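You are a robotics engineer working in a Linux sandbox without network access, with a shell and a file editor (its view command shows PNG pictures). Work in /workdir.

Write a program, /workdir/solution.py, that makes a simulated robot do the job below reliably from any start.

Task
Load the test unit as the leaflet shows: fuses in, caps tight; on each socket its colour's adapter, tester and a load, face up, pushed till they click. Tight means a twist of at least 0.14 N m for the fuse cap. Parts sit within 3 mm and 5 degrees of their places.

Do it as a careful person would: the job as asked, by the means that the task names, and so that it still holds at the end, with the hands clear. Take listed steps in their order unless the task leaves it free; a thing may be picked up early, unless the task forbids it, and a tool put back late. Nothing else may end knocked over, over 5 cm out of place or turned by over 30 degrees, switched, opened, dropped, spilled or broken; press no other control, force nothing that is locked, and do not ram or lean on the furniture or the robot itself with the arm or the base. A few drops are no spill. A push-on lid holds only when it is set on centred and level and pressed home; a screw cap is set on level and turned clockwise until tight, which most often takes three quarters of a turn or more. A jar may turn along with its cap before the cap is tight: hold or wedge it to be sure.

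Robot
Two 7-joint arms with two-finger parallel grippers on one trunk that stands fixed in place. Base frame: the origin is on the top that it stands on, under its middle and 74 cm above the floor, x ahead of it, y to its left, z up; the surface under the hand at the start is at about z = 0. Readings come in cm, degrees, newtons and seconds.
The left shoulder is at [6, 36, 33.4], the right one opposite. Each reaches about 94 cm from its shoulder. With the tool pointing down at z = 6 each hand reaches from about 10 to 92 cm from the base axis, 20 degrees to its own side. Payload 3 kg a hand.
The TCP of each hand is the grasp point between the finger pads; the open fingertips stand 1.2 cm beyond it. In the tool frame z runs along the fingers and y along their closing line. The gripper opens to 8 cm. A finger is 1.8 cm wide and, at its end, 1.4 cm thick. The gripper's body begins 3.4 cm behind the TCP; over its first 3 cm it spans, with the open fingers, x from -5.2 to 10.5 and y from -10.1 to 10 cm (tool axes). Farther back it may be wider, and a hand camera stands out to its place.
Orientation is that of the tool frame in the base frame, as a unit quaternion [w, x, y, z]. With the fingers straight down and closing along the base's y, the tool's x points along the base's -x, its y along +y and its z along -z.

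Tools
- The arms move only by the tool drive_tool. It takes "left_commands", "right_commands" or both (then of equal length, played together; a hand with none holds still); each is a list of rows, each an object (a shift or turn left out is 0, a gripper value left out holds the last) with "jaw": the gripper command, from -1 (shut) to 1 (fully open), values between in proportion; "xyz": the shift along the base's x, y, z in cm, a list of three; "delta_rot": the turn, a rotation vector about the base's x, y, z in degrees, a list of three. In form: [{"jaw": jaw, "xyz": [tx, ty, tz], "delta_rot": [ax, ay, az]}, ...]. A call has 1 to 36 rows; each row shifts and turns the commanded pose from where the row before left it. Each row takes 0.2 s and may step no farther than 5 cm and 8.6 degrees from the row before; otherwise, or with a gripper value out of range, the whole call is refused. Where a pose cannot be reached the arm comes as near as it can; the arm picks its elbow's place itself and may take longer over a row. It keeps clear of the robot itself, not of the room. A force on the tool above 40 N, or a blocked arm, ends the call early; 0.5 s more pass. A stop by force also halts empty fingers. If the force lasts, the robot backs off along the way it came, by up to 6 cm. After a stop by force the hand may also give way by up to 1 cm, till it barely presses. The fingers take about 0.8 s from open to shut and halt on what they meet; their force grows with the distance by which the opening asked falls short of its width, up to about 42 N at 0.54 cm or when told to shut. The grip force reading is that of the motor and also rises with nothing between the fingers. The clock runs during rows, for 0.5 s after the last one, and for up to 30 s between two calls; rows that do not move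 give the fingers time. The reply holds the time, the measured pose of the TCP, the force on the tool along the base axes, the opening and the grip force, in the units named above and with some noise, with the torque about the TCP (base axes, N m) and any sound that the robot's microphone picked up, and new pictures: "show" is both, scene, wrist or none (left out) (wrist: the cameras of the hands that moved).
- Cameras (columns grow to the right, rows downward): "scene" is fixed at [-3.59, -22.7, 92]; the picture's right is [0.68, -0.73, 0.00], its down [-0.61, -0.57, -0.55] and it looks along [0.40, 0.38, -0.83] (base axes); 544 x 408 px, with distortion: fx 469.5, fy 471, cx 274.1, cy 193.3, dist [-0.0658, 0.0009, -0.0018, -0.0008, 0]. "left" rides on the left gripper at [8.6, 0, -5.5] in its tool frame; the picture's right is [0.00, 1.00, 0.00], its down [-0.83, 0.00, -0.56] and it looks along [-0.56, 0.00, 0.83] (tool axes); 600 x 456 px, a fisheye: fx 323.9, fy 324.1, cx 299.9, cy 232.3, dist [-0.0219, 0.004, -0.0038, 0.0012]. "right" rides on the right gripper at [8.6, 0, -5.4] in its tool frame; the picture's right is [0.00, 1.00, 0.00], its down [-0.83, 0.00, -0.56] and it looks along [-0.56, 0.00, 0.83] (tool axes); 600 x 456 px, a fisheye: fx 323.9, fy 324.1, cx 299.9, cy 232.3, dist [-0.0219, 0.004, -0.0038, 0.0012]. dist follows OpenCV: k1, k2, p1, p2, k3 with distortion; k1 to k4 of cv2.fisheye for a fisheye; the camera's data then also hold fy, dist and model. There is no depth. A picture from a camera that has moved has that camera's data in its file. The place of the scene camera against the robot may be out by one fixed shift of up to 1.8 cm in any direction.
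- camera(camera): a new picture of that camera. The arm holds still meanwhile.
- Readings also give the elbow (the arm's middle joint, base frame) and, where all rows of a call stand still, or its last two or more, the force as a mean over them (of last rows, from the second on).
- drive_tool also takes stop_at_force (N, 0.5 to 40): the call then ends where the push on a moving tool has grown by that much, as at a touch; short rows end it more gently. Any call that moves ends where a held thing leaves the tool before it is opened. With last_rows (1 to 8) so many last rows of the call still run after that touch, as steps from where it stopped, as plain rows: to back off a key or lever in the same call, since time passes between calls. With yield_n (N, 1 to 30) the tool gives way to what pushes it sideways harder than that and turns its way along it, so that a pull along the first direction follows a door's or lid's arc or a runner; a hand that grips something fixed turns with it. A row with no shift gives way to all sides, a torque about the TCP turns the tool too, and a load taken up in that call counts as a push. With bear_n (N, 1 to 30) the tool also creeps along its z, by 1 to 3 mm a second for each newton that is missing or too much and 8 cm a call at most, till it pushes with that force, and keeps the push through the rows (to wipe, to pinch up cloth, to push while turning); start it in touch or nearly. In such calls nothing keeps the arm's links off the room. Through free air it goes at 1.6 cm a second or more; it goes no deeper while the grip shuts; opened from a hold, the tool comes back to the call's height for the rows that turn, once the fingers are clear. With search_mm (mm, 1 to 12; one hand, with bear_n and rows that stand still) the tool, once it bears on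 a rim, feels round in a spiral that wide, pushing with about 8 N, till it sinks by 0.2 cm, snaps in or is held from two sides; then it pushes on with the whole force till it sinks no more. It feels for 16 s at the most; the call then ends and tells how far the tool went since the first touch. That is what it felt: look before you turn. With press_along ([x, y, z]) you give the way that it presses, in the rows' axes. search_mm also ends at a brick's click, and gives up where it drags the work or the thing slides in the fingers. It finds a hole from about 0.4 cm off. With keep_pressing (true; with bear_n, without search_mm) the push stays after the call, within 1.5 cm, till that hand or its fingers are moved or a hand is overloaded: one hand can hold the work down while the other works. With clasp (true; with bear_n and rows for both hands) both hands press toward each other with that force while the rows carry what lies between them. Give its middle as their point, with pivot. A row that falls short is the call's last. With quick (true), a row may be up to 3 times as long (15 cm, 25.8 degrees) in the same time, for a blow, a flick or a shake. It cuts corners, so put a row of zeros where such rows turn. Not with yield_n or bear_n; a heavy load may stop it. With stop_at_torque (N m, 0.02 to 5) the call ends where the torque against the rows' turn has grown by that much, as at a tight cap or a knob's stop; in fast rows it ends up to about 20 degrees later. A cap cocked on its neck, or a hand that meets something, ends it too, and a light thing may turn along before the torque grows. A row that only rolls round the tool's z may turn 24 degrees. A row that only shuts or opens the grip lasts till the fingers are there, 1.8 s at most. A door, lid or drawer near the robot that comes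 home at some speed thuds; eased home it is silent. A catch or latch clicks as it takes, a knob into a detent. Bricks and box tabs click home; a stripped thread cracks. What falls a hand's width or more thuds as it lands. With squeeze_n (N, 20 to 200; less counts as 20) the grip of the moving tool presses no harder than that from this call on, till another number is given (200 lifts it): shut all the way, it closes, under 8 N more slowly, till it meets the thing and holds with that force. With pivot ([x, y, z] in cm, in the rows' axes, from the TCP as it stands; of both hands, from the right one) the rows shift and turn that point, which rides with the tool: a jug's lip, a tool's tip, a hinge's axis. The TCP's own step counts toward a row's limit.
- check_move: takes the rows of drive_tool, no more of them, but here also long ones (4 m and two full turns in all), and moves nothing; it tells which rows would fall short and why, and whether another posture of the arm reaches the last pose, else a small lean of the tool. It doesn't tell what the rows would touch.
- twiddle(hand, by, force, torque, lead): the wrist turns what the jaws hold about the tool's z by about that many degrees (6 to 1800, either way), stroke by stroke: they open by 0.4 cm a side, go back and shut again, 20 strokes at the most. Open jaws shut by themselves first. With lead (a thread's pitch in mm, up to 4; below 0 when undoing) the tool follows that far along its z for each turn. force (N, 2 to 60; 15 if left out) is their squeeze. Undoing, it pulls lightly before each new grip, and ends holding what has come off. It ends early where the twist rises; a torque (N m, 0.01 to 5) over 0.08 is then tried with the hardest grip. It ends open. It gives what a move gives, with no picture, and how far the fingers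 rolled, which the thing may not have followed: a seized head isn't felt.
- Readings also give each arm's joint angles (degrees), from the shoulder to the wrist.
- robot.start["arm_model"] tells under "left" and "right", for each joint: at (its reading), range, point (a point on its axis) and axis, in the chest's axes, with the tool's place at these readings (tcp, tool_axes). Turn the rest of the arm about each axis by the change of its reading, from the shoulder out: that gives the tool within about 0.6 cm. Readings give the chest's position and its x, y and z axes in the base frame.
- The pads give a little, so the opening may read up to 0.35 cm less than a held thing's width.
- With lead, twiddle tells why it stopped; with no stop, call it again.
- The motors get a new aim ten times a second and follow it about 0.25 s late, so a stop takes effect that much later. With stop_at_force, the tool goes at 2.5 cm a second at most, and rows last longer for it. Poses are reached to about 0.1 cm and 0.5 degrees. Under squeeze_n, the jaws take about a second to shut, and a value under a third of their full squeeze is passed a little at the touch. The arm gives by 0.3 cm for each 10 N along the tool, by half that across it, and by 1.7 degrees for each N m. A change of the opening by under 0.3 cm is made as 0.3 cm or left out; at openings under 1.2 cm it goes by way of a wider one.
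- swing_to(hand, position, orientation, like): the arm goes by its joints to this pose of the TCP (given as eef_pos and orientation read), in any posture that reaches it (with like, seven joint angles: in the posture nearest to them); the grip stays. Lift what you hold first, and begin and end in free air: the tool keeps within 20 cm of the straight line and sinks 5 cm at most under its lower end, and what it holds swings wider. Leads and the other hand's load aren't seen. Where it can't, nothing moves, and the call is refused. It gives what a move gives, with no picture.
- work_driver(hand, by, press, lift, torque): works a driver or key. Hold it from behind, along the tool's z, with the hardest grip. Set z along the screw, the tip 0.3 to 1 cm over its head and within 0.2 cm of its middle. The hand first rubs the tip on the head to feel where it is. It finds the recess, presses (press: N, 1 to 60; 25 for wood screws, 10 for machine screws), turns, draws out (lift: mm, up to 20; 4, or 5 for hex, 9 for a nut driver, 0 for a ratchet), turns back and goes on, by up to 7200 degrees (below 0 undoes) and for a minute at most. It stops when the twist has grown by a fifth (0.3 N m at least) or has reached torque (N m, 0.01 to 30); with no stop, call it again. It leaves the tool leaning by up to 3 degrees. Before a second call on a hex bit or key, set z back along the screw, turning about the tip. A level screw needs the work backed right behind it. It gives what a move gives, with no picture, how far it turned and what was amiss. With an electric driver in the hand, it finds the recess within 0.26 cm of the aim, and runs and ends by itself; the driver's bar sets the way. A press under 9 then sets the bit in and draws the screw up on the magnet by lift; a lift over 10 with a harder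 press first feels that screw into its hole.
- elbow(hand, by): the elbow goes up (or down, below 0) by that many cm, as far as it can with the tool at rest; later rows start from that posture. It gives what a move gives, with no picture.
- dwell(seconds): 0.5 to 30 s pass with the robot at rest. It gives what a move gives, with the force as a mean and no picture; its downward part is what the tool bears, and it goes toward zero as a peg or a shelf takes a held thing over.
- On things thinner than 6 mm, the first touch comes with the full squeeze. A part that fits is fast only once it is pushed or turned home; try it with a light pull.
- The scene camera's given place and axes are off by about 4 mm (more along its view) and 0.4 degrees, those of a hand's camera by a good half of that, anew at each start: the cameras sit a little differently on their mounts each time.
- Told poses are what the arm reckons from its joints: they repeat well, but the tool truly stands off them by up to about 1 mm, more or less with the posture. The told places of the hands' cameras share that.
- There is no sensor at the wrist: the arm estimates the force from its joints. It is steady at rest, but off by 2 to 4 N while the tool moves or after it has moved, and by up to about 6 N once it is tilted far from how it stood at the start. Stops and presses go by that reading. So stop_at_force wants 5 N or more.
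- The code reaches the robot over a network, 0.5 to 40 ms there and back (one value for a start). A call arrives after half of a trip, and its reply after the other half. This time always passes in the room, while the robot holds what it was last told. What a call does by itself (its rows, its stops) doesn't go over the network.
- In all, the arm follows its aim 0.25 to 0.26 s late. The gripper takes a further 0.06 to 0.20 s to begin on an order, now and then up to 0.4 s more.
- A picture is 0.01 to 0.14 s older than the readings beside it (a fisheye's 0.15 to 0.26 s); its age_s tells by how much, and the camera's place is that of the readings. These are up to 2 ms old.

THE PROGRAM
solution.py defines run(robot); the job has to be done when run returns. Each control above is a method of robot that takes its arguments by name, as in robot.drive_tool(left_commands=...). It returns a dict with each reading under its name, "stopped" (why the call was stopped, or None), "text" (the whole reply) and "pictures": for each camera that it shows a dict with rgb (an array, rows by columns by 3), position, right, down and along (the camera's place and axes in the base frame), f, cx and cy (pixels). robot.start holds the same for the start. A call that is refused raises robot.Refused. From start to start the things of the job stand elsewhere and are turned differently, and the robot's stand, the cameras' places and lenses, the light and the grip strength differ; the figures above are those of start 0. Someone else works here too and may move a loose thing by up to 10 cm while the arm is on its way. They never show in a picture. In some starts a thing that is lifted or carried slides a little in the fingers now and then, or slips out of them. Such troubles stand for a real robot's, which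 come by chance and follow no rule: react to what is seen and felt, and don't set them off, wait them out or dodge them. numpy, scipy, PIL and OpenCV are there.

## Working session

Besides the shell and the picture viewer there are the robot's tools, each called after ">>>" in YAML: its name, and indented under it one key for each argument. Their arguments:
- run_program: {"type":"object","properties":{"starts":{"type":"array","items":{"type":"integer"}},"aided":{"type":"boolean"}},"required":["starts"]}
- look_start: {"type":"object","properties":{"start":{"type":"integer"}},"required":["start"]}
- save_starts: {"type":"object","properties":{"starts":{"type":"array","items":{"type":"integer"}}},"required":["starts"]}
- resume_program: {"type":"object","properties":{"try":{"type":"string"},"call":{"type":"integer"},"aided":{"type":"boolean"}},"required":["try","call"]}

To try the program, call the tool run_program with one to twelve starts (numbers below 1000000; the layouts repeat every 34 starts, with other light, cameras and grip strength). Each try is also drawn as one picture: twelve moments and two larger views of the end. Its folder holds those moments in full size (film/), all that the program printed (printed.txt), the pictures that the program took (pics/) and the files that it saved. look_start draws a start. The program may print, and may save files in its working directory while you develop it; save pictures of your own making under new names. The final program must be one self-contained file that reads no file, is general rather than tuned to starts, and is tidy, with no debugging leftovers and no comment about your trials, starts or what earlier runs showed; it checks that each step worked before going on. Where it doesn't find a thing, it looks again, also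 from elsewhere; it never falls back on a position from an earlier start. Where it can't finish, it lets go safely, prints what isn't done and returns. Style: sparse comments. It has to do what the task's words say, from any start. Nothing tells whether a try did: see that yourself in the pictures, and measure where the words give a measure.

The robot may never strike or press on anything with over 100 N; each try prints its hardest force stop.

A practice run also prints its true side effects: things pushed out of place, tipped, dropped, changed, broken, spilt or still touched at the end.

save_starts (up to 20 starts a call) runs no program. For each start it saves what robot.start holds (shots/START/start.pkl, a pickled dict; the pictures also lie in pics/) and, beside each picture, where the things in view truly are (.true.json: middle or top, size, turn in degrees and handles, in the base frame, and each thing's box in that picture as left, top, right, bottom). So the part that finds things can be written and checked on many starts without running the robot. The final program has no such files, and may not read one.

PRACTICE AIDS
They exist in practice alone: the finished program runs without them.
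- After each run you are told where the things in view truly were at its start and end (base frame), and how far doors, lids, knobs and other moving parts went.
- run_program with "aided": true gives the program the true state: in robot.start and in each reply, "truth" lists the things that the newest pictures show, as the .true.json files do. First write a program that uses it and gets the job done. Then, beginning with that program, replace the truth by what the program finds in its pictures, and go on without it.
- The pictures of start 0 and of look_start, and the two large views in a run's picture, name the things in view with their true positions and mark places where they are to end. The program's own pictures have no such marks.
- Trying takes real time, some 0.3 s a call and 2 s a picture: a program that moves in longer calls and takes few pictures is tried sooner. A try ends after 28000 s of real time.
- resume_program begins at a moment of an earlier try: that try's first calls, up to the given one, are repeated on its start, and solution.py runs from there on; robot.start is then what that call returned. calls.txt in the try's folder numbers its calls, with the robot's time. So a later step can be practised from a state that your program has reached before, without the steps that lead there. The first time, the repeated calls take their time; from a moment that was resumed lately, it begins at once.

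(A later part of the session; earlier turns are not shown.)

View /workdir/runs/041_start28/film.png

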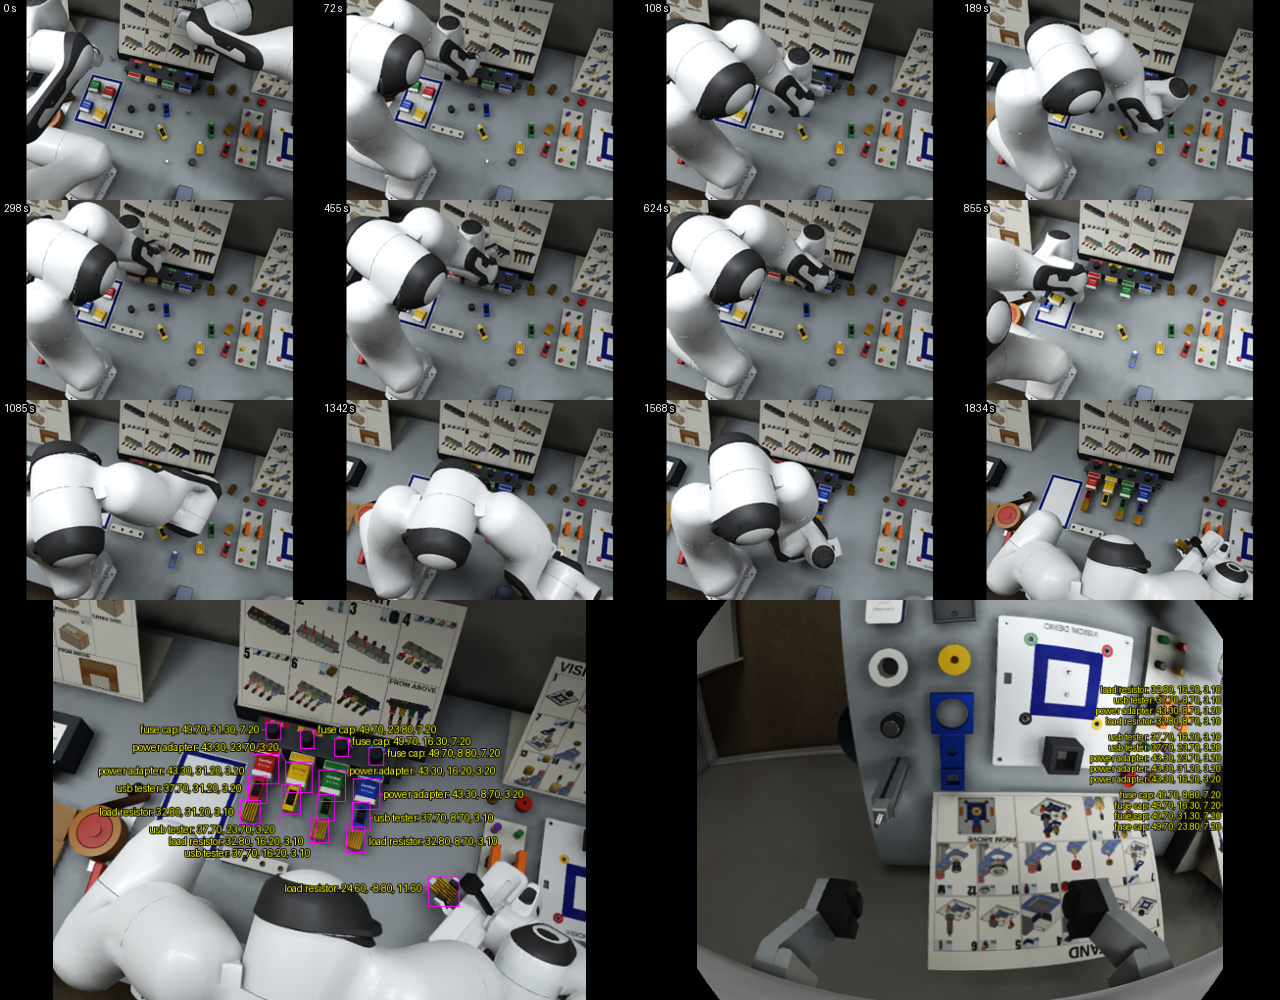

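```bash
cd /workdir; ls; wc -l src/*; cat src/a_head.py src/b_view.py src/c_shape.py
```

```text
__pycache__
a.txt
b.txt
ba.pkl
ba.py
base.py
base2.py
built.py
cal.pkl
det
devtail.py
dist.py
e1.py
e2.py
e3.py
e4.py
e5.py
e6.py
e7.py
ed.py
fa.npy
fb.npy
fitunit.py
full.py
ik2.py
kin.py
kin2.py
ld.py
lg.py
lst.py
m2.py
meas.py
mk.py
p1.py
p2.py
p3.py
pics
runs
shots
solution.py
src
src_v1
src_v2
src_v3
start0
t1.py
t10.py
t11.py
t12.py
t13.py
t14.py
t15.py
t16.py
t17.py
t18.py
t19.py
t2.py
t20.py
t21.py
t22.py
t23.py
t24.py
t25.py
t26.py
t27.py
t28.py
t29.py
t3.py
t30.py
t31.py
t32.py
t33.py
t34.py
t35.py
t36.py
t37.py
t38.py
t39.py
t4.py
t40.py
t41.py
t42.py
t43.py
t44.py
t45.py
t46.py
t47.py
t48.py
t49.py
t5.py
t50.py
t51.py
t52.py
t53.py
t6.py
t6c.py
t7.py
t8.py
t9.py
tools.py
unitfit.pkl
v
vis.py
   93 src/a_head.py
  134 src/b_view.py
  161 src/c_shape.py
  207 src/d_parts.py
  111 src/e_room.py
  137 src/m_arm.py
  182 src/n_plan.py
  534 src/p_job.py
 1559 total
"""Loads the adapter test unit: fuses, caps, adapters, testers and loads, in that order.

Lengths are in cm and angles in degrees. A tool pose is (x, y, z, yaw, pitch, bank). With all angles
0 the fingers point down and close along y; pitch leans the wrist away from the hand's camera, bank to the side.
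"""
import collections
import copy
import functools
import itertools
import math

import cv2
import numpy as np
from scipy import ndimage
from scipy.spatial.transform import Rotation, Slerp

COLOURS = ("red", "yellow", "green", "blue")
HUES = {"red": (357, 14), "yellow": (48, 13), "green": (135, 35), "blue": (222, 20), "gold": (41, 12)}
DOWN = np.diag([-1.0, 1.0, -1.0])
CAMERA_IN_TOOL = np.array([8.6, 0.0, -5.45])
WRIST = 21.0

# The unit's frame lies on the table, under the middle of the row of socket faces; x points into it.
CHANNEL_Y = (11.25, 3.75, -3.75, -11.25)
PORT_Z = 3.18
HOLDER_X = 4.7
HOLDER_Z = 6.48


class Failed(Exception):
    pass


def turn(axis, degrees):
    c, s = math.cos(math.radians(degrees)), math.sin(math.radians(degrees))
    return np.array({"x": [[1, 0, 0], [0, c, -s], [0, s, c]], "y": [[c, 0, s], [0, 1, 0], [-s, 0, c]],
                     "z": [[c, -s, 0], [s, c, 0], [0, 0, 1]]}[axis])


def wrap(degrees, period=360):
    return (degrees + period / 2) % period - period / 2


def ramp(value, low, high):
    return np.clip((value - low) / (high - low), 0, 1)


def unit_vector(v):
    return v / (np.linalg.norm(v, axis=-1, keepdims=True) + 1e-12)


def grid(*axes):
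    return np.stack(np.meshgrid(*axes, indexing="ij"), -1)


class Frame:
    """A rigid pose; calling it maps local points to the parent's axes."""

    def __init__(self, origin=(0, 0, 0), axes=np.eye(3)):
        self.origin, self.axes = np.array(origin, float), np.array(axes, float)

    @staticmethod
    def flat(x, y, z=0.0, yaw=0.0):
        return Frame((x, y, z), turn("z", yaw))

    @staticmethod
    def tool(pose):
        return Frame(pose[:3], turn("z", pose[3]) @ turn("y", pose[4]) @ turn("x", pose[5]) @ DOWN)

    def __call__(self, points):
        return np.asarray(points) @ self.axes.T + self.origin

    def __matmul__(self, other):
        return Frame(self(other.origin), self.axes @ other.axes)

    def inverse(self):
        return Frame(-self.origin @ self.axes, self.axes.T)

    def local(self, points):
        return (np.asarray(points) - self.origin) @ self.axes

    def nudged(self, step):
        return self @ Frame(step[:3], Rotation.from_rotvec(step[3:6], degrees=True).as_matrix())

    @property
    def yaw(self):
        return np.degrees(np.arctan2(self.axes[1, 0], self.axes[0, 0]))

    @property
    def tilt(self):
        return np.degrees(np.arccos(np.clip(self.axes[2, 2], -1, 1)))


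class View:
    """A picture, white-balanced, with its camera and a mask of the pixels that the hand leaves free."""

    def __init__(self, picture, opening=8.0, mount=Frame()):
        self.told = Frame(picture["position"], np.transpose([picture[k] for k in ("right", "down", "along")]))
        self.camera = self.told @ mount
        self.focal = np.array([picture["f"], picture["fy"]])
        self.centre = np.array([picture["cx"], picture["cy"]])
        self.dist = picture["dist"]
        self.fisheye = picture["model"] == "fisheye"
        rgb = picture["rgb"].astype(np.float32)
        self.free = self.hand_mask(rgb.shape[:2], opening)
        table = self.pixel(grid(np.arange(8, 62), np.arange(-70, 70), [0])[:, :, 0])
        table = self.sample(rgb, table)[self.sees(table)]
        table = table[(np.ptp(table, axis=1) < 0.3 * table.max(1)) & (table.min(1) > 40)]
        if len(table) > 50:
            rgb *= 140 / np.median(table.mean(1)) / np.median(table / table.mean(1, keepdims=True), 0)
        self.rgb = cv2.GaussianBlur(rgb, (0, 0), 0.6)
        self.maps = {}

    def pixel(self, points, camera=None):
        return self.lens((camera or self.camera).local(points))

    def lens(self, points):
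        k, xy, depth = self.dist, points[..., :2], points[..., 2]
        radius = np.sqrt(xy[..., 0] ** 2 + xy[..., 1] ** 2) + 1e-9
        if self.fisheye:
            a = np.arctan2(radius, depth)
            scale = a * (1 + a * a * (k[0] + a * a * (k[1] + a * a * (k[2] + a * a * k[3])))) / radius
        else:
            a = np.minimum(radius / np.maximum(depth, 1e-3), 1.5)
            scale = a * (1 + a * a * (k[0] + a * a * k[1])) / radius
        return xy * scale[..., None] * self.focal + self.centre

    def hand_mask(self, shape, opening):
        """2 where the hand leaves the view free, 1 at the fingers and 0 elsewhere."""
        free = np.full(shape, 2, np.uint8)
        if self.fisheye:
            camera = Frame(CAMERA_IN_TOOL, turn("y", -34.25) @ turn("z", 90))
            for low, high in hand_boxes(opening)[:4]:
                box = grid(*[np.linspace(a - 0.1, b + 0.1, 7) for a, b in zip(low, high)]).reshape(-1, 3)
                cv2.fillConvexPoly(free, cv2.convexHull(self.pixel(box, camera).astype(np.int32)), 1)
            edge = self.pixel(np.linspace((1.5, -14, -3.3), (1.5, 14, -3.3), 30), camera)
            cv2.fillPoly(free, [np.vstack([edge, [[900, 900], [-300, 900]]]).astype(np.int32)], 0)
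            rows, columns = np.indices(shape)
            free[np.hypot(columns - self.centre[0], rows - self.centre[1]) > 335] = 0
        free[[0, 1, -2, -1]] = free[:, [0, 1, -2, -1]] = 0
        return free

    def sees(self, pixels, level=2):
        return self.sample(self.free, pixels) >= level

    def colour(self, name):
        """How much each pixel has the named colour, from 0 to 255."""
        if not self.maps:
            hue, saturation, value = cv2.split(cv2.cvtColor(self.rgb, cv2.COLOR_RGB2HSV))
            saturation *= value / (value + 8)
            maps = {key: ramp(saturation, 0.3, 0.5) * ramp(abs(wrap(hue - middle)), 1.5 * width, width)
                    for key, (middle, width) in HUES.items()}
            maps["dark"] = ramp(value, 120, 45) * ramp(saturation, 0.5, 0.35)
            grey = cv2.GaussianBlur(self.rgb.mean(2), (0, 0), 1)
            around = np.min([cv2.dilate(grey, cv2.circle(np.zeros((2 * r + 1,) * 2, np.uint8), (r, r), r, 1))
                             for r in (7, 10, 13)], 0)
            maps["glint"] = ramp(grey / (around + 1), 1.0, 1.15) * ramp(saturation, 0.3, 0.2) * ramp(grey, 80, 120)
            around = np.float32(cv2.medianBlur(np.uint8(grey.clip(0, 255)), 27))
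            maps["plain"] = ramp(value, 40, 60) * ramp(saturation, 0.35, 0.22)
            maps["speck"] = ramp(abs(grey - around) / (around + 20), 0.03, 0.15) * maps["plain"]
            maps["bare"] = ramp(saturation, 0.2, 0.12) * ramp(abs(value - 130), 60, 45) * (1 - maps["speck"])
            self.maps = {key: np.uint8(255 * image) for key, image in maps.items()}
        return self.maps[name]

    @staticmethod
    def sample(image, pixels):
        if not pixels.size:
            return np.zeros(pixels.shape[:-1] + image.shape[2:], image.dtype)
        flat = np.float32(pixels).reshape(-1, pixels.shape[-2], 2)
        return cv2.remap(image, flat, None, cv2.INTER_LINEAR).reshape(pixels.shape[:-1] + image.shape[2:])


def hand_boxes(opening):
    """The hand as boxes (low and high corner) in tool axes: fingers, body, block and camera."""
    half, boxes = opening / 2, []
    for side in (-1, 1):
        for inner, outer, back, front, x in ((0, 1.4, -1.0, 1.2, 0.9), (0.8, 2.6, -3.4, -1.0, 1.1)):
            ys = sorted((side * (half + inner), side * (half + outer)))
            boxes.append(((-x, ys[0], back), (x, ys[1], front)))
    return boxes + [((-1.6, -10.1, -5.4), (1.6, 10.1, -3.4)), ((-2.6, -10.1, -10.4), (2.6, 10.1, -5.4)),
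                    ((-5.2, -1.5, -9.0), (-2.6, 1.5, -4.8)), ((7.0, -1.5, -8.2), (11.0, 1.5, -4.1)),
                    ((2.6, -1.5, -9.4), (7.0, 1.5, -6.6))]


def plan_view(views, name, points):
    """The mean of a colour map over the views that see the given points; near views count more."""
    total, weights = 0, 1e-3
    for view in views:
        pixels = view.pixel(points)
        weight = np.float32(view.sees(pixels) * (900 / ((points - view.camera.origin) ** 2).sum(-1)) ** 1.5)
        total, weights = total + view.sample(view.colour(name), pixels) * weight, weights + weight
    return total / (255 * weights)


def stamp(boxes, yaw, cell):
    """A kernel that takes the weighted means over boxes (weight, x0, x1, y0, y1), turned by yaw."""
    n = int(max(np.hypot(max(-x0, x1), max(-y0, y1)) for _, x0, x1, y0, y1 in boxes) / cell) + 1
    x, y = np.moveaxis(grid(*[np.arange(-n, n + 1) * cell] * 2) @ turn("z", yaw)[:2, :2], -1, 0)
    kernel = np.zeros(x.shape, np.float32)
    for weight, x0, x1, y0, y1 in boxes:
        inside = ramp(np.minimum.reduce([x - x0, x1 - x, y - y0, y1 - y]), -cell / 2, cell / 2)
        kernel += weight * inside / inside.sum()
    return kernel


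# The colour patch on each socket and the label behind each holder: x from, x to, half width, height.
UNIT_MARKS = ((0.22, 1.66, 2.485, 5.32), (6.56, 7.94, 2.82, 5.82))


def find_unit(views):
    """A score up to 1 and the unit's rough frame, from its eight colour marks."""
    cell, best = 0.4, (0, None)
    xs, ys = np.arange(20, 75, cell), np.arange(-70, 70, cell)
    layers = [[plan_view(views, name, grid(xs, ys, [z])[:, :, 0]) for name in COLOURS] for *_, z in UNIT_MARKS]
    for yaw in range(-30, 31, 3):
        score = 0
        for maps, (x0, x1, half, _) in zip(layers, UNIT_MARKS):
            for layer, y in zip(maps, CHANNEL_Y):
                boxes = [(1, x0, x1, y - half, y + half), (-0.5, x1 + 0.6, x1 + 2.4, y - half, y + half),
                         (-0.5, x0 - 2.4, x0 - 0.6, y - half, y + half)]
                score = score + ramp(cv2.filter2D(layer, -1, stamp(boxes, yaw, cell)), 0, 1) / 8
        i, j = np.unravel_index(score.argmax(), score.shape)
        if score[i, j] > best[0]:
            best = (score[i, j], Frame.flat(xs[i], ys[j], 0, yaw))
    return best


# What is larger inside an outline than outside, as weights of red, green and blue; "any" has no sign.
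SIGNALS = {"red": (1, -0.5, -0.5), "yellow": (0.5, 0.5, -1), "green": (-0.5, 1, -0.5), "blue": (-0.5, -0.5, 1),
           "gold": (0.7, 0.3, -1), "dark": (-0.33, -0.33, -0.33), "any": (0.33, 0.33, 0.33)}


class Shape:
    """Points on a thing's edges. An edge shows when just one of the two faces beside it is turned to the camera."""

    def __init__(self):
        self.samples, self.signless = np.zeros((0, 6, 3)), np.zeros(0, bool)

    def edge(self, a, b, faces, inside, signal, at=None):
        a, b = np.array(a, float), np.array(b, float)
        count = max(1, round(np.linalg.norm(b - a) / 0.3))
        at = np.linspace(0, 1, count + 2)[1:-1] if at is None else at
        rows = [(a + t * (b - a), unit_vector(b - a), *faces, inside, SIGNALS[signal]) for t in at]
        self.samples = np.concatenate([self.samples, rows])
        self.signless = np.r_[self.signless, [signal == "any"] * len(rows)]
        return self

    def mark(self, low, high, normal, signal, sign=1):
        """A flat rectangle on a face; with sign -1 the signal lies round it."""
        first, second = np.flatnonzero(np.equal(normal, 0))
        corners = np.array([low, low, high, high], float)
        corners[1, first], corners[3, first] = high[first], low[first]
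        for a, b in zip(corners, np.roll(corners, -1, 0)):
            middle = (a + b) / 2
            self.edge(a, b, (normal, (0, 0, 0)), middle + sign * (corners.mean(0) - middle), signal)
        return self

    def prism(self, section, axis, low, high, signal, ends=("solid", "solid")):
        """A convex body along an axis. An end is solid, a border to another colour, or left out."""
        along, ring = np.eye(3)[axis], np.insert(section, axis, 0, 1)
        after = np.roll(ring, -1, 0)
        normals = unit_vector(np.cross(after - ring, along))
        normals *= np.sign((normals * ring).sum(1))[:, None]
        middle = along * (low + high) / 2
        for a, b, before, normal in zip(ring, after, np.roll(normals, 1, 0), normals):
            self.edge(a + low * along, a + high * along, (before, normal), middle, signal)
            for end, place, sign in zip(ends, (low, high), (-1, 1)):
                if end:
                    face, inside = (sign * along, middle) if end == "solid" else ((0, 0, 0), (a + b) / 2 + middle)
                    self.edge(a + place * along, b + place * along, (normal, face), inside, signal)
        return self

    def turned(self, axes):
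        shape = copy.copy(self)
        shape.samples = np.concatenate([self.samples[:, :5] @ axes.T, self.samples[:, 5:]], 1)
        return shape

    def match(self, view, frame, reach, level):
        """Looks across each edge that should show for the step in the picture that belongs to it."""
        points, tangents, first, second, inside, weights = np.moveaxis(self.samples, 1, 0)
        sight = frame.local((0, 0, 0)) - points
        pixels = view.lens(frame(points))
        shows = (((first * sight).sum(1) > 0) != ((second * sight).sum(1) > 0)) & view.sees(pixels, level)
        points, pixels, weights, signless = points[shows], pixels[shows], weights[shows], self.signless[shows]
        across = unit_vector(view.lens(frame(points + 0.01 * tangents[shows])) - pixels)[:, ::-1] * (1, -1)
        across *= np.where(((view.lens(frame(inside[shows])) - pixels) * across).sum(1) < 0, -1, 1)[:, None]
        offsets = np.arange(-reach - 1.5, reach + 1.6, 0.5)
        line = view.sample(view.rgb, pixels[:, None] + offsets[:, None] * across[:, None])
        signal, light = (line * weights[:, None]).sum(2), line.mean(2)
        step = signal[:, 4:] - signal[:, :-4]
        step[signless] = abs(step[signless])
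        before, peak, after, offsets = step[:, :-2], step[:, 1:-1], step[:, 2:], offsets[3:-3]
        contrast = peak / (light[:, 3:-3] + 25) * ((peak >= before) & (peak > after))
        best = np.arange(len(points)), (np.sqrt(contrast.clip(0)) / (1 + (offsets / reach) ** 2)).argmax(1)
        before, peak, after = before[best], peak[best], after[best]
        offset = offsets[best[1]] + 0.25 * (before - after) / np.minimum(before - 2 * peak + after, -1e-6)
        trust = ramp(contrast[best], 0.015, 0.06)
        return points, across, pixels + (offset * (trust > 0))[:, None] * across, trust


def fit(shape, views, place, spread, reaches=(6, 3, 2), level=2, start=None):
    """Fits a shape's edges to the views. place(step, view) is its frame in the camera's axes.

    Returns the step, which is expected to lie within the spread, and the share of edges that were found.
    """
    step, spread = np.zeros(len(spread)) if start is None else np.array(start, float), np.array(spread, float)
    for reach in reaches:
        found = [shape.match(view, place(step, view), reach, level) for view in views]
        trust = np.concatenate([match[3] for match in found])
        if len(trust) < 12:
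            return step, 0.0

        def misses(step):
            return np.concatenate([((view.lens(place(step, view)(points)) - target) * across).sum(1)
                                   for view, (points, across, target, _) in zip(views, found)])

        miss = misses(step)
        slopes = np.transpose([(misses(step + 1e-3 * d) - miss) * 1e3 for d in np.diag(spread)])
        change = np.zeros(len(step))
        for _ in range(5):
            weighted = slopes.T * trust / (1 + ((miss + slopes @ change) / (0.3 * reach)) ** 2) / 2
            change = -np.linalg.solve(weighted @ slopes + np.eye(len(step)), weighted @ miss + step / spread)
        step = step + change * spread
    return step, float(np.mean(trust * ramp(abs(miss + slopes @ change), 1.6, 0.8)))


def rounded(half_width, half_height, radius):
    angles = np.radians(np.arange(4)[:, None] * 90 + np.linspace(0, 90, 4 if radius else 1)).ravel()
    middles = np.repeat([(1, 1), (-1, 1), (-1, -1), (1, -1)], len(angles) // 4, 0)
    return middles * (half_width - radius, half_height - radius) + radius * np.c_[np.cos(angles), np.sin(angles)]


def circle(radius):
    angles = np.radians(np.arange(0, 360, 15))
    return radius * np.c_[np.cos(angles), np.sin(angles)]


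def unit_shape(channels=range(4)):
    shape = Shape()
    for channel, (x0, x1, half, z) in itertools.product(channels, UNIT_MARKS):
        y = CHANNEL_Y[channel]
        shape.mark((x0, y - half, z), (x1, y + half, z), (0, 0, 1), COLOURS[channel])
    return shape


def pad_shape():
    shape = Shape()
    for side in (-1, 1):
        inner, outer = 4.1 * side, 4.97 * side
        corners = [(-1.07, inner, -0.43), (-1.07, outer, -0.43), (0.9, outer, -0.43), (0.9, outer, 0.98),
                   (0.9, inner, 0.98)]
        for a, b in zip(corners, corners[1:]):
            shape.edge(a, b, ((1, 0, 0), (0, 0, 0)), (0.9, inner, -0.2), "dark", np.linspace(0.2, 0.8, 6))
    return shape


def calibrate(views, unit):
    """The unit's frame, the error of the camera's mount and the support for both.

    The open finger pads tell where the camera sits; the unit, seen from several sides, tells how it is turned.
    """
    def pads(step, view):
        return view.told.nudged(step).inverse() @ view.tool

    def camera(step, view):
        return view.tool.nudged([0, 0, 0, *step[4:]]) @ pads(seat, view).inverse()

    def marks(step, view):
        return camera(step, view).inverse() @ unit.nudged([*step[:3], 0, 0, step[3]])

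    shape, spread = pad_shape(), (0.25, 0.25, 0.35, 0.2, 0.2, 0.2)
    tries = [fit(shape, views[::3], pads, spread, (10, 6, 4), 1, np.r_[offset * (0.4, 0.4, 0.7), 0, 0, 0])
             for offset in grid(*[(-1, 0, 1)] * 3).reshape(-1, 3)]
    seat, sure = fit(shape, views, pads, spread, (4, 3), 1, max(tries, key=lambda found: found[1])[0])
    step, support = fit(unit_shape(), views, marks, (1, 1, 0.03, 2, 0.2, 0.2, 0.03), (14, 8, 4, 3, 2))
    mount = views[0].told.inverse() @ camera(step, views[0])
    return Frame.flat(*unit(step[:3])[:2], 0, unit.yaw + step[3]), mount, min(sure, support)


def fit_flat(shape, views, frame, spread=(0.5, 0.5, 0.1, 10), reaches=(6, 3, 2), level=2):
    """Fits a thing that stands level, by x, y, z and yaw."""
    def moved(step):
        return frame.nudged([*step[:3], 0, 0, step[3]])

    step, support = fit(shape, views, lambda step, view: view.camera.inverse() @ moved(step), spread, reaches, level)
    return moved(step), support
```

```bash
cd /workdir; cat src/d_parts.py src/e_room.py
```

```text
# Plugs lie along x with the origin in the front face; fuses and caps stand along z on their origin.
# size: the body as low and high corner. nose: the plug's length. grip: the TCP in the part's axes.
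Kind = collections.namedtuple("Kind", "size nose grip")
KINDS = {
    "fuse": Kind(((-0.5, -0.5, 0), (0.5, 0.5, 3.8)), 0, (0, 0, 3.4)),
    "cap": Kind(((-1.4, -1.4, 0), (1.4, 1.4, 2.8)), 0, (0, 0, 2.4)),
    "adapter": Kind(((-5.0, -2.2, -1.4), (0, 2.2, 1.4)), 1.6, (-3.3, 0, 0.5)),
    "tester": Kind(((-5.5, -1.2, -0.8), (0, 1.2, 0.8)), 1.2, (-3.5, 0, 0.6)),
    "load": Kind(((-4.0, -1.4, -1.0), (0, 1.4, 1.0)), 1.2, (-2.4, 0, 0.5)),
}
ROLLS = {"fuse": (0, -90), "cap": (0,), "adapter": (0, 90, 180), "tester": (0, 90, 180), "load": (0, 90, 180)}
PLAIN = {"adapter": 0.0095, "tester": 0.013, "load": 0.027}  # the most detail that a plug's back shows


@functools.cache
def part_shape(kind, colour):
    shape, rear = Shape(), (-1, 0, 0)
    if kind == "fuse":
        return shape.prism(circle(0.48), 2, 0, 3.75, "any")
    if kind == "cap":
        return shape.prism(circle(1.41), 2, 0, 2.7, "dark")
    if kind == "adapter":
        section = rounded(2.155, 1.385, 0.42)
        shape.prism(section, 0, -3.73, 0, colour, ("border", "solid"))
        shape.prism(section, 0, -4.93, -3.73, "any", ("solid", None))
        return shape.mark((-4.93, -0.64, -0.16), (-4.93, 0.64, 0.25), rear, "dark")
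    if kind == "tester":
        shape.prism(rounded(1.166, 0.765, 0.16), 0, -5.5, 0, colour)
        shape.mark((-4.34, -0.83, 0.765), (-0.96, 0.83, 0.765), (0, 0, 1), colour, -1)
        return shape.mark((-5.5, -0.63, -0.18), (-5.5, 0.63, 0.23), rear, colour, -1)
    return shape.prism(rounded(1.384, 0.975, 0), 0, -4.07, 0, "gold")


def lying_size(kind, roll):
    return tuple((x, z, y) if roll % 180 else (x, y, z) for x, y, z in KINDS[kind].size)


def skin(low, high, spacing):
    points = grid(*[np.linspace(a, b, int((b - a) / spacing) + 2) for a, b in zip(low, high)]).reshape(-1, 3)
    return points[((points == low) | (points == high)).any(1)]


def box_distance(points, frame, low, high, radius=0.0):
    """The signed distance to a box whose upright edges are rounded."""
    x, y, z = (abs(frame.local(points) - np.add(low, high) / 2) - np.subtract(high, low) / 2 + (radius, radius, 0)).T
    side = np.hypot(x.clip(0), y.clip(0)) + np.maximum(x, y).clip(None, 0) - radius
    return np.hypot(side.clip(0), z.clip(0)) + np.maximum(side, z).clip(None, 0)


class Part:
    """A part in a level frame. One that has tumbled is rolled about that frame's x axis."""

    def __init__(self, kind, colour, frame, roll=0):
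        self.kind, self.colour, self.frame, self.roll, self.score = kind, colour, frame, roll, 0.0
        _, self.nose, self.grip = KINDS[kind]

    @property
    def upright(self):
        """Whether it stands on its round end, so that its yaw doesn't matter."""
        return not (self.nose or self.roll)

    @property
    def size(self):
        return lying_size(self.kind, self.roll)

    @property
    def shape(self):
        return part_shape(self.kind, self.colour).turned(turn("x", self.roll))

    @property
    def centre(self):
        return np.mean(self.size, 0)

    @property
    def middle(self):
        return self.frame(self.centre)

    @property
    def points(self):
        """Points on its surface, in its own axes."""
        return skin(self.size[0], np.add(self.size[1], (self.nose, 0, 0)), 0.8)

    def distance(self, points):
        if not self.nose:
            return box_distance(points, self.frame, *self.size, self.size[1][0])
        half = self.size[1][1] / 2
        return np.minimum(box_distance(points, self.frame, *self.size),
                          box_distance(points, self.frame, (0, -half, -0.3), (self.nose, half, 0.3)))

    def settled(self, yaw):
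        """Puts the part on the table or on a sheet that lies there; an upright one gets the given yaw."""
        x, y, z = self.frame.origin
        floor = -self.size[0][2]
        self.frame = Frame.flat(x, y, np.clip(z, floor, floor + 0.2), yaw if self.upright else self.frame.yaw)
        return self

    def __str__(self):
        return f"{self.colour or ''} {self.kind}".strip()


def block(length, width, gap, weight):
    """A stamp for a filled rectangle with nothing round it."""
    x, y = length / 2, width / 2
    rim = [(-x, x, y + gap, y + gap + 0.7), (-x, x, -y - gap - 0.7, -y - gap),
           (x + gap, x + gap + 0.7, -y, y), (-x - gap - 0.7, -x - gap, -y, y)]
    return [(1, 0.2 - x, x - 0.2, 0.2 - y, y - 0.2)] + [(-weight / 4, *box) for box in rim]


def blobs(views, kind, colour, roll, xs, ys, cell):
    """Per place on the table, how much it looks like the middle of a part, and at which yaw."""
    def layer(name, *heights):
        return np.min([plan_view(views, name, grid(xs, ys, [z])[:, :, 0]) for z in heights], 0)

    _, width, height = np.ptp(lying_size(kind, roll), axis=0)
    if kind == "fuse" and roll:
        image, boxes = layer("speck", 0.6), block(0.9, 3.8, 0.5, 0.9)
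    elif kind == "fuse":
        image, boxes = layer("speck", 0.5, 1.2, 2.6, 3.4) + layer("glint", 3.8), block(0.9, 0.9, 0.5, 0.9)
    elif kind == "cap":
        image, boxes = layer("dark", 0.6, 2.6), block(2.3, 2.3, 0.35, 0.9)
    elif kind == "adapter":
        image, boxes = layer(colour, height + 0.1), block(3.7, width - 0.1, 0.4, 1.6)
    elif kind == "tester":
        display = [] if roll else [(-0.6, -1.25, 1.25, -0.5, 0.5)]
        image, boxes = layer(colour, height), block(5.7, width + 0.2, 0.4, 1.2) + display
    else:
        image, boxes = layer("gold", height - 0.4), block(4.0, width, 0.4, 1.6)
    scores = np.array([cv2.filter2D(image, -1, stamp(boxes, yaw, cell))
                       for yaw in range(0, 180 if KINDS[kind].nose or roll else 1, 10)])
    return scores.max(0), 10 * scores.argmax(0)


def shows_plug(views, part):
    """How well the tip of a USB plug shows in front of a part."""
    half, top = (0.22, 0.6) if part.roll % 180 else (0.6, 0.22)
    tip, corners = Shape(), [(0.5, -half, top), (1.2, -half, top), (1.2, half, top), (0.5, half, top)]
    for a, b in zip(corners, corners[1:]):
        tip.edge(a, b, ((0, 0, 1), (0, 0, 0)), (0.8, 0, top), "any", (0.2, 0.4, 0.6, 0.8))
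    return fit_flat(tip, views, part.frame, (0.1, 0.05, 0.05, 1), (2, 2))[1]


def shows_face(views, part, roll):
    """Above 0 if print, display or fins show where this roll puts a plug's face, below 0 if it is plain there."""
    frame, (_, half, top) = part.frame @ Frame(axes=turn("x", roll)), KINDS[part.kind].size[1]
    face = frame(grid(np.arange(-2.8, -0.6, 0.05), np.arange(0.6 - half, half - 0.6, 0.05), [top])[:, :, 0])
    total, weights = 0, 1e-6
    for view in views:
        pixels, sight = view.pixel(face), frame.local(view.camera.origin) - (-2, 0, top)
        image = view.sample(view.rgb, pixels)
        detail = (cv2.GaussianBlur(image, (0, 0), 1) - cv2.GaussianBlur(image, (0, 0), 3)) / (image.max(2).mean() + 40)
        weight = view.sees(pixels).all() * (max(0, unit_vector(sight)[2] - 0.25) * 100 / (sight @ sight)) ** 2
        total, weights = total + weight * math.log(detail.std() / PLAIN[part.kind] + 1e-3), weights + weight
    return total / weights


def likelier_roll(views, part):
    """Of the two rolls that give a plug the same outline, the one that its face speaks for."""
    return max((part.roll, wrap(part.roll + 180)), key=lambda roll: shows_face(views, part, roll))


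def shows_rod(views, frame):
    """How much a rod looks like a fuse: pale, warmer in tone than what lies beside it, and standing free."""
    marks = []
    for view in views:
        side = unit_vector(np.cross(view.camera.origin - frame.origin, frame.axes[:, 2]))
        axis = frame(np.outer(np.linspace(0.5, 3.5, 7), (0, 0, 1)))
        pixels = view.pixel(axis[:, None] + np.outer((-1.1, -0.85, -0.2, 0.2, 0.85, 1.1), side))
        left, rod, right = view.sample(view.rgb, pixels).reshape(7, 3, 2, 3).mean(2).transpose(1, 0, 2)
        warmth = [(strip[:, 0] - strip[:, 2]) / (strip.mean(1) + 20) for strip in (left, rod, right)]
        warm = ramp(warmth[1] - np.maximum(warmth[0], warmth[2]), 0, 0.04)
        alone = ramp(abs(left - right).mean(1) / (rod.mean(1) + 20), 0.25, 0.05)
        pale = view.sample(view.colour("plain"), pixels)[:, 2:4].mean(1) / 255
        marks += list(((warm + alone) / 2 + (pale - 1))[view.sees(pixels).all(1)])
    return np.mean(marks or [0])


def find_parts(views, kind, colour, roll, low, high):
    """The parts of a kind that lie between two corners of the table with this roll, likeliest first."""
    cell, size = 0.25, lying_size(kind, roll)
    xs, ys = (np.arange(a, b, cell) for a, b in zip(low, high))
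    strength, yaws = blobs(views, kind, colour, roll, xs, ys, cell)
    peaks = np.argwhere((strength == ndimage.maximum_filter(strength, 7)) & (strength > 0.08))
    peaks = sorted(peaks, key=lambda peak: -strength[tuple(peak)])[:{"fuse": 80, "cap": 24, "load": 8}.get(kind, 3)]
    found = []
    for i, j in peaks:
        place = np.array([xs[i], ys[j], -size[0][2]])
        near = [view for view in views if view.sees(view.pixel(place[None]))[0]]
        near = sorted(near, key=lambda view: np.linalg.norm(view.camera.origin - place))[:5]
        tries = []
        for flip in range(0, 360, {"adapter": 90, "tester": 180, "load": 180}.get(kind, 360)) if near else ():
            middle = (-1.85, 0, 0) if kind == "adapter" else np.mean(size, 0) * (1, 1, 0)
            part = Part(kind, colour, Frame.flat(*place, yaws[i, j] + flip) @ Frame(middle).inverse(), roll)
            part.frame, score = fit_flat(part.shape, near, part.frame, (0.5, 0.5, 0.1, 8),
                                         (14, 9, 5, 3, 2) if kind == "cap" else (7, 4, 3, 2))
            if kind == "fuse":
                rod = part.frame @ Frame(axes=turn("x", roll))
                score = 0.6 * score + 0.4 * shows_rod(near, rod) + 0.1 * plan_view(near, "glint", rod([[0, 0, 3.8]]))[0]
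            part.score = score * ramp(strength[i, j], -0.1, 0.2)
            tries.append((score + (shows_plug(near, part) if kind in ("tester", "load") else 0), part))
        found += [max(tries, key=lambda one: one[0])[1]] if tries else []
    parts = []
    for part in sorted(found, key=lambda part: -part.score):
        if all(np.linalg.norm(part.middle - other.middle) > 1.8 * size[1][1] for other in parts):
            parts.append(part)
    return parts


def height_map(views, xs, ys):
    """How high things stand on the table: at a thing's own height, its edges fall together in all views."""
    def sights(z):
        points = np.float32(grid(xs, ys, [z])[:, :, 0])
        for view in views:
            pixels, near = view.pixel(points), 1100 / ((points - view.camera.origin) ** 2).sum(-1)
            yield pixels, np.float32(cv2.erode(np.uint8(view.sees(pixels)), np.ones((3, 3))) * np.minimum(1, near ** 2))

    levels, layers = np.arange(0, 13, 0.6), []
    best = [np.zeros(view.free.shape, np.float32) for view in views]
    for z in levels:
        seen, total, alone = list(sights(z)), 0, 0
        for view, (pixels, weight) in zip(views, seen):
            image = np.log(cv2.GaussianBlur(view.sample(view.rgb, pixels), (0, 0), 0.7) + 25)
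            slope = np.dstack([cv2.Sobel(image, -1, 1, 0), cv2.Sobel(image, -1, 0, 1)])
            slope *= (weight / np.sqrt((slope ** 2).sum(2) + 1))[..., None]
            total, alone = total + slope, alone + (slope ** 2).sum(2)
        pairs = sum(weight for _, weight in seen) ** 2 - sum(weight ** 2 for _, weight in seen)
        layers.append(cv2.GaussianBlur(((total ** 2).sum(2) - alone) / (pairs + 0.3), (0, 0), 1))
        for image, (pixels, weight) in zip(best, seen):
            some = (weight > 0) & (layers[-1] > 0.1)
            np.maximum.at(image, tuple(np.int32(pixels[some] + 0.5).T[::-1]), layers[-1][some])
    best, height = [cv2.dilate(image, np.ones((3, 3))) for image in best], np.zeros(layers[0].shape)
    for z, layer in zip(levels, layers):
        seen = list(sights(z))
        rival = sum(weight * View.sample(image, pixels) for image, (pixels, weight) in zip(best, seen))
        height[layer > np.maximum(0.35, 0.9 * rival / (sum(weight for _, weight in seen) + 1e-3))] = z
    return height


@functools.cache
def hand_points(opening):
    finger = skin((-0.9, 0, -3.4), (0.9, 1.4, 1.2), 0.4)
    finger[:, 1] += opening / 2 + 0.58 * (-0.6 - finger[:, 2]).clip(0)
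    body = [skin(low, high, 0.8 if high[2] > -5 else 1.7) for low, high in hand_boxes(opening)[4:]]
    wrist = [np.insert(circle(4.8), 2, z, 1) for z in np.arange(-26, -10, 2)]
    return np.vstack([finger, finger * (1, -1, 1), *body, *wrist])


def risk(gaps):
    return np.sum(12 * np.exp(-gaps.clip(0) / 0.12) + 2 * np.exp(-gaps / 0.5) + 0.3 * np.exp(-gaps / 2))


class Room:
    """What the hand has to keep clear of: the parts, and a distance field of all that stays where it is."""
    CELL = np.array([0.35, 0.35, 0.7])

    def __init__(self, unit, arms):
        self.unit, self.loose, self.fitted = unit, [], {}
        self.low = unit.origin + (-48, -54, 0)
        self.xs, self.ys, self.zs = map(np.arange, self.low, unit.origin + (26, 54, 37), self.CELL)
        self.table = grid(self.xs, self.ys, [0]).reshape(-1, 3)
        slope = unit @ Frame((6.5, 0, 0), turn("y", 31))
        boxes = [(unit, (0, -13.95, 0), (2, 13.95, 5.35)), (unit, (2, -15.5, 0), (8.4, 15.5, 5.85)),  # the unit
                 (unit, (9, -22.3, 0), (30, 22.3, 5.8)), (slope, (0, -21.7, 6.5), (30, 21.7, 37)),  # its leaflet
                 (slope, (0.9, -90, 0), (30, -38.7, 37)), (slope, (0.5, 43.7, 0), (30, 90, 37)),  # the stands beside it
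                 (Frame(), (-6.5, -6.5, 0), (6.5, 6.5, 4), 6.5), (Frame(), (-4, -4, 0), (4, 4, 90), 4)]  # the post
        boxes += [(Frame.flat(*arm.shoulder[:2]), (-7.3, -7.3, 0), (7.3, 7.3, 40), 7.3) for arm in arms]
        self.fixed = np.array([np.float32(np.min([box_distance(self.table + (0, 0, z), *box) for box in boxes], 0))
                               for z in self.zs]).T.reshape(len(self.xs), len(self.ys), -1)
        self.field, self.bare = self.fixed.copy(), None

    @property
    def parts(self):
        return self.loose + list(self.fitted.values())

    def map_clutter(self, views):
        """Maps what stands on the table besides the known things, and how far the table is bare."""
        height = height_map(views, self.xs, self.ys)
        bare = plan_view(views, "bare", self.table.reshape(*height.shape, 3)) > 0.6
        known = self.fixed[:, :, 3] < 2.5
        for part in self.parts:
            known |= part.distance(self.table + (0, 0, part.middle[2])).reshape(bare.shape) < 1.2
        self.bare = ndimage.distance_transform_edt(ndimage.binary_closing(bare | known, iterations=2), self.CELL[0])
        height[bare | known | (height < 1)] = 0
        for top, least in ((8, 150), (3.3, 40)):  # small, tall patches are mismatches
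            patches = ndimage.label(height > top)[0]
            height[(patches > 0) & (np.bincount(patches.ravel())[patches] < least)] = 0
        height = ndimage.rank_filter(height, -5, 3)
        self.field[:] = self.fixed
        for top in np.unique(height)[1:]:
            beside = ndimage.distance_transform_edt(height < top, self.CELL[0]) - 0.5 - ramp(top, 3.3, 5)
            for level, z in enumerate(self.zs):
                distance = np.hypot(beside.clip(0), z - top - 0.2) if z > top + 0.2 else beside
                self.field[:, :, level] = np.minimum(self.field[:, :, level], distance)

    def has_place_for(self, part):
        """Whether a part that seems to be there would stand free of the unit and the other parts."""
        middle = part.middle[None]
        clear = ndimage.map_coordinates(self.fixed, self.cells(middle), order=1, mode="nearest")[0] > -1.5 * (not part.nose)
        return clear and all(other.distance(middle * (1, 1, 0) + (0, 0, other.middle[2]))[0] > 0.3 for other in self.parts)

    def cells(self, points):
        return ((points - self.low) / self.CELL).T

    def clearance(self, points):
        return ndimage.map_coordinates(self.field, self.cells(points), order=1, mode="nearest")

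    def is_clear(self, pose):
        return self.clearance(Frame.tool(pose)(hand_points(8.0))).min() > 1

    def gaps(self, points, parts):
        """The least distance of the points to the things that stay, and to each part that is near."""
        gaps, points = [self.clearance(points).min() - 0.1], points[points[:, 2] < 11]
        for part in parts if len(points) else ():
            near = abs(points - part.middle).max(1) < 6
            if near.any():
                gaps.append(part.distance(points[near]).min())
        return np.array(gaps)
```

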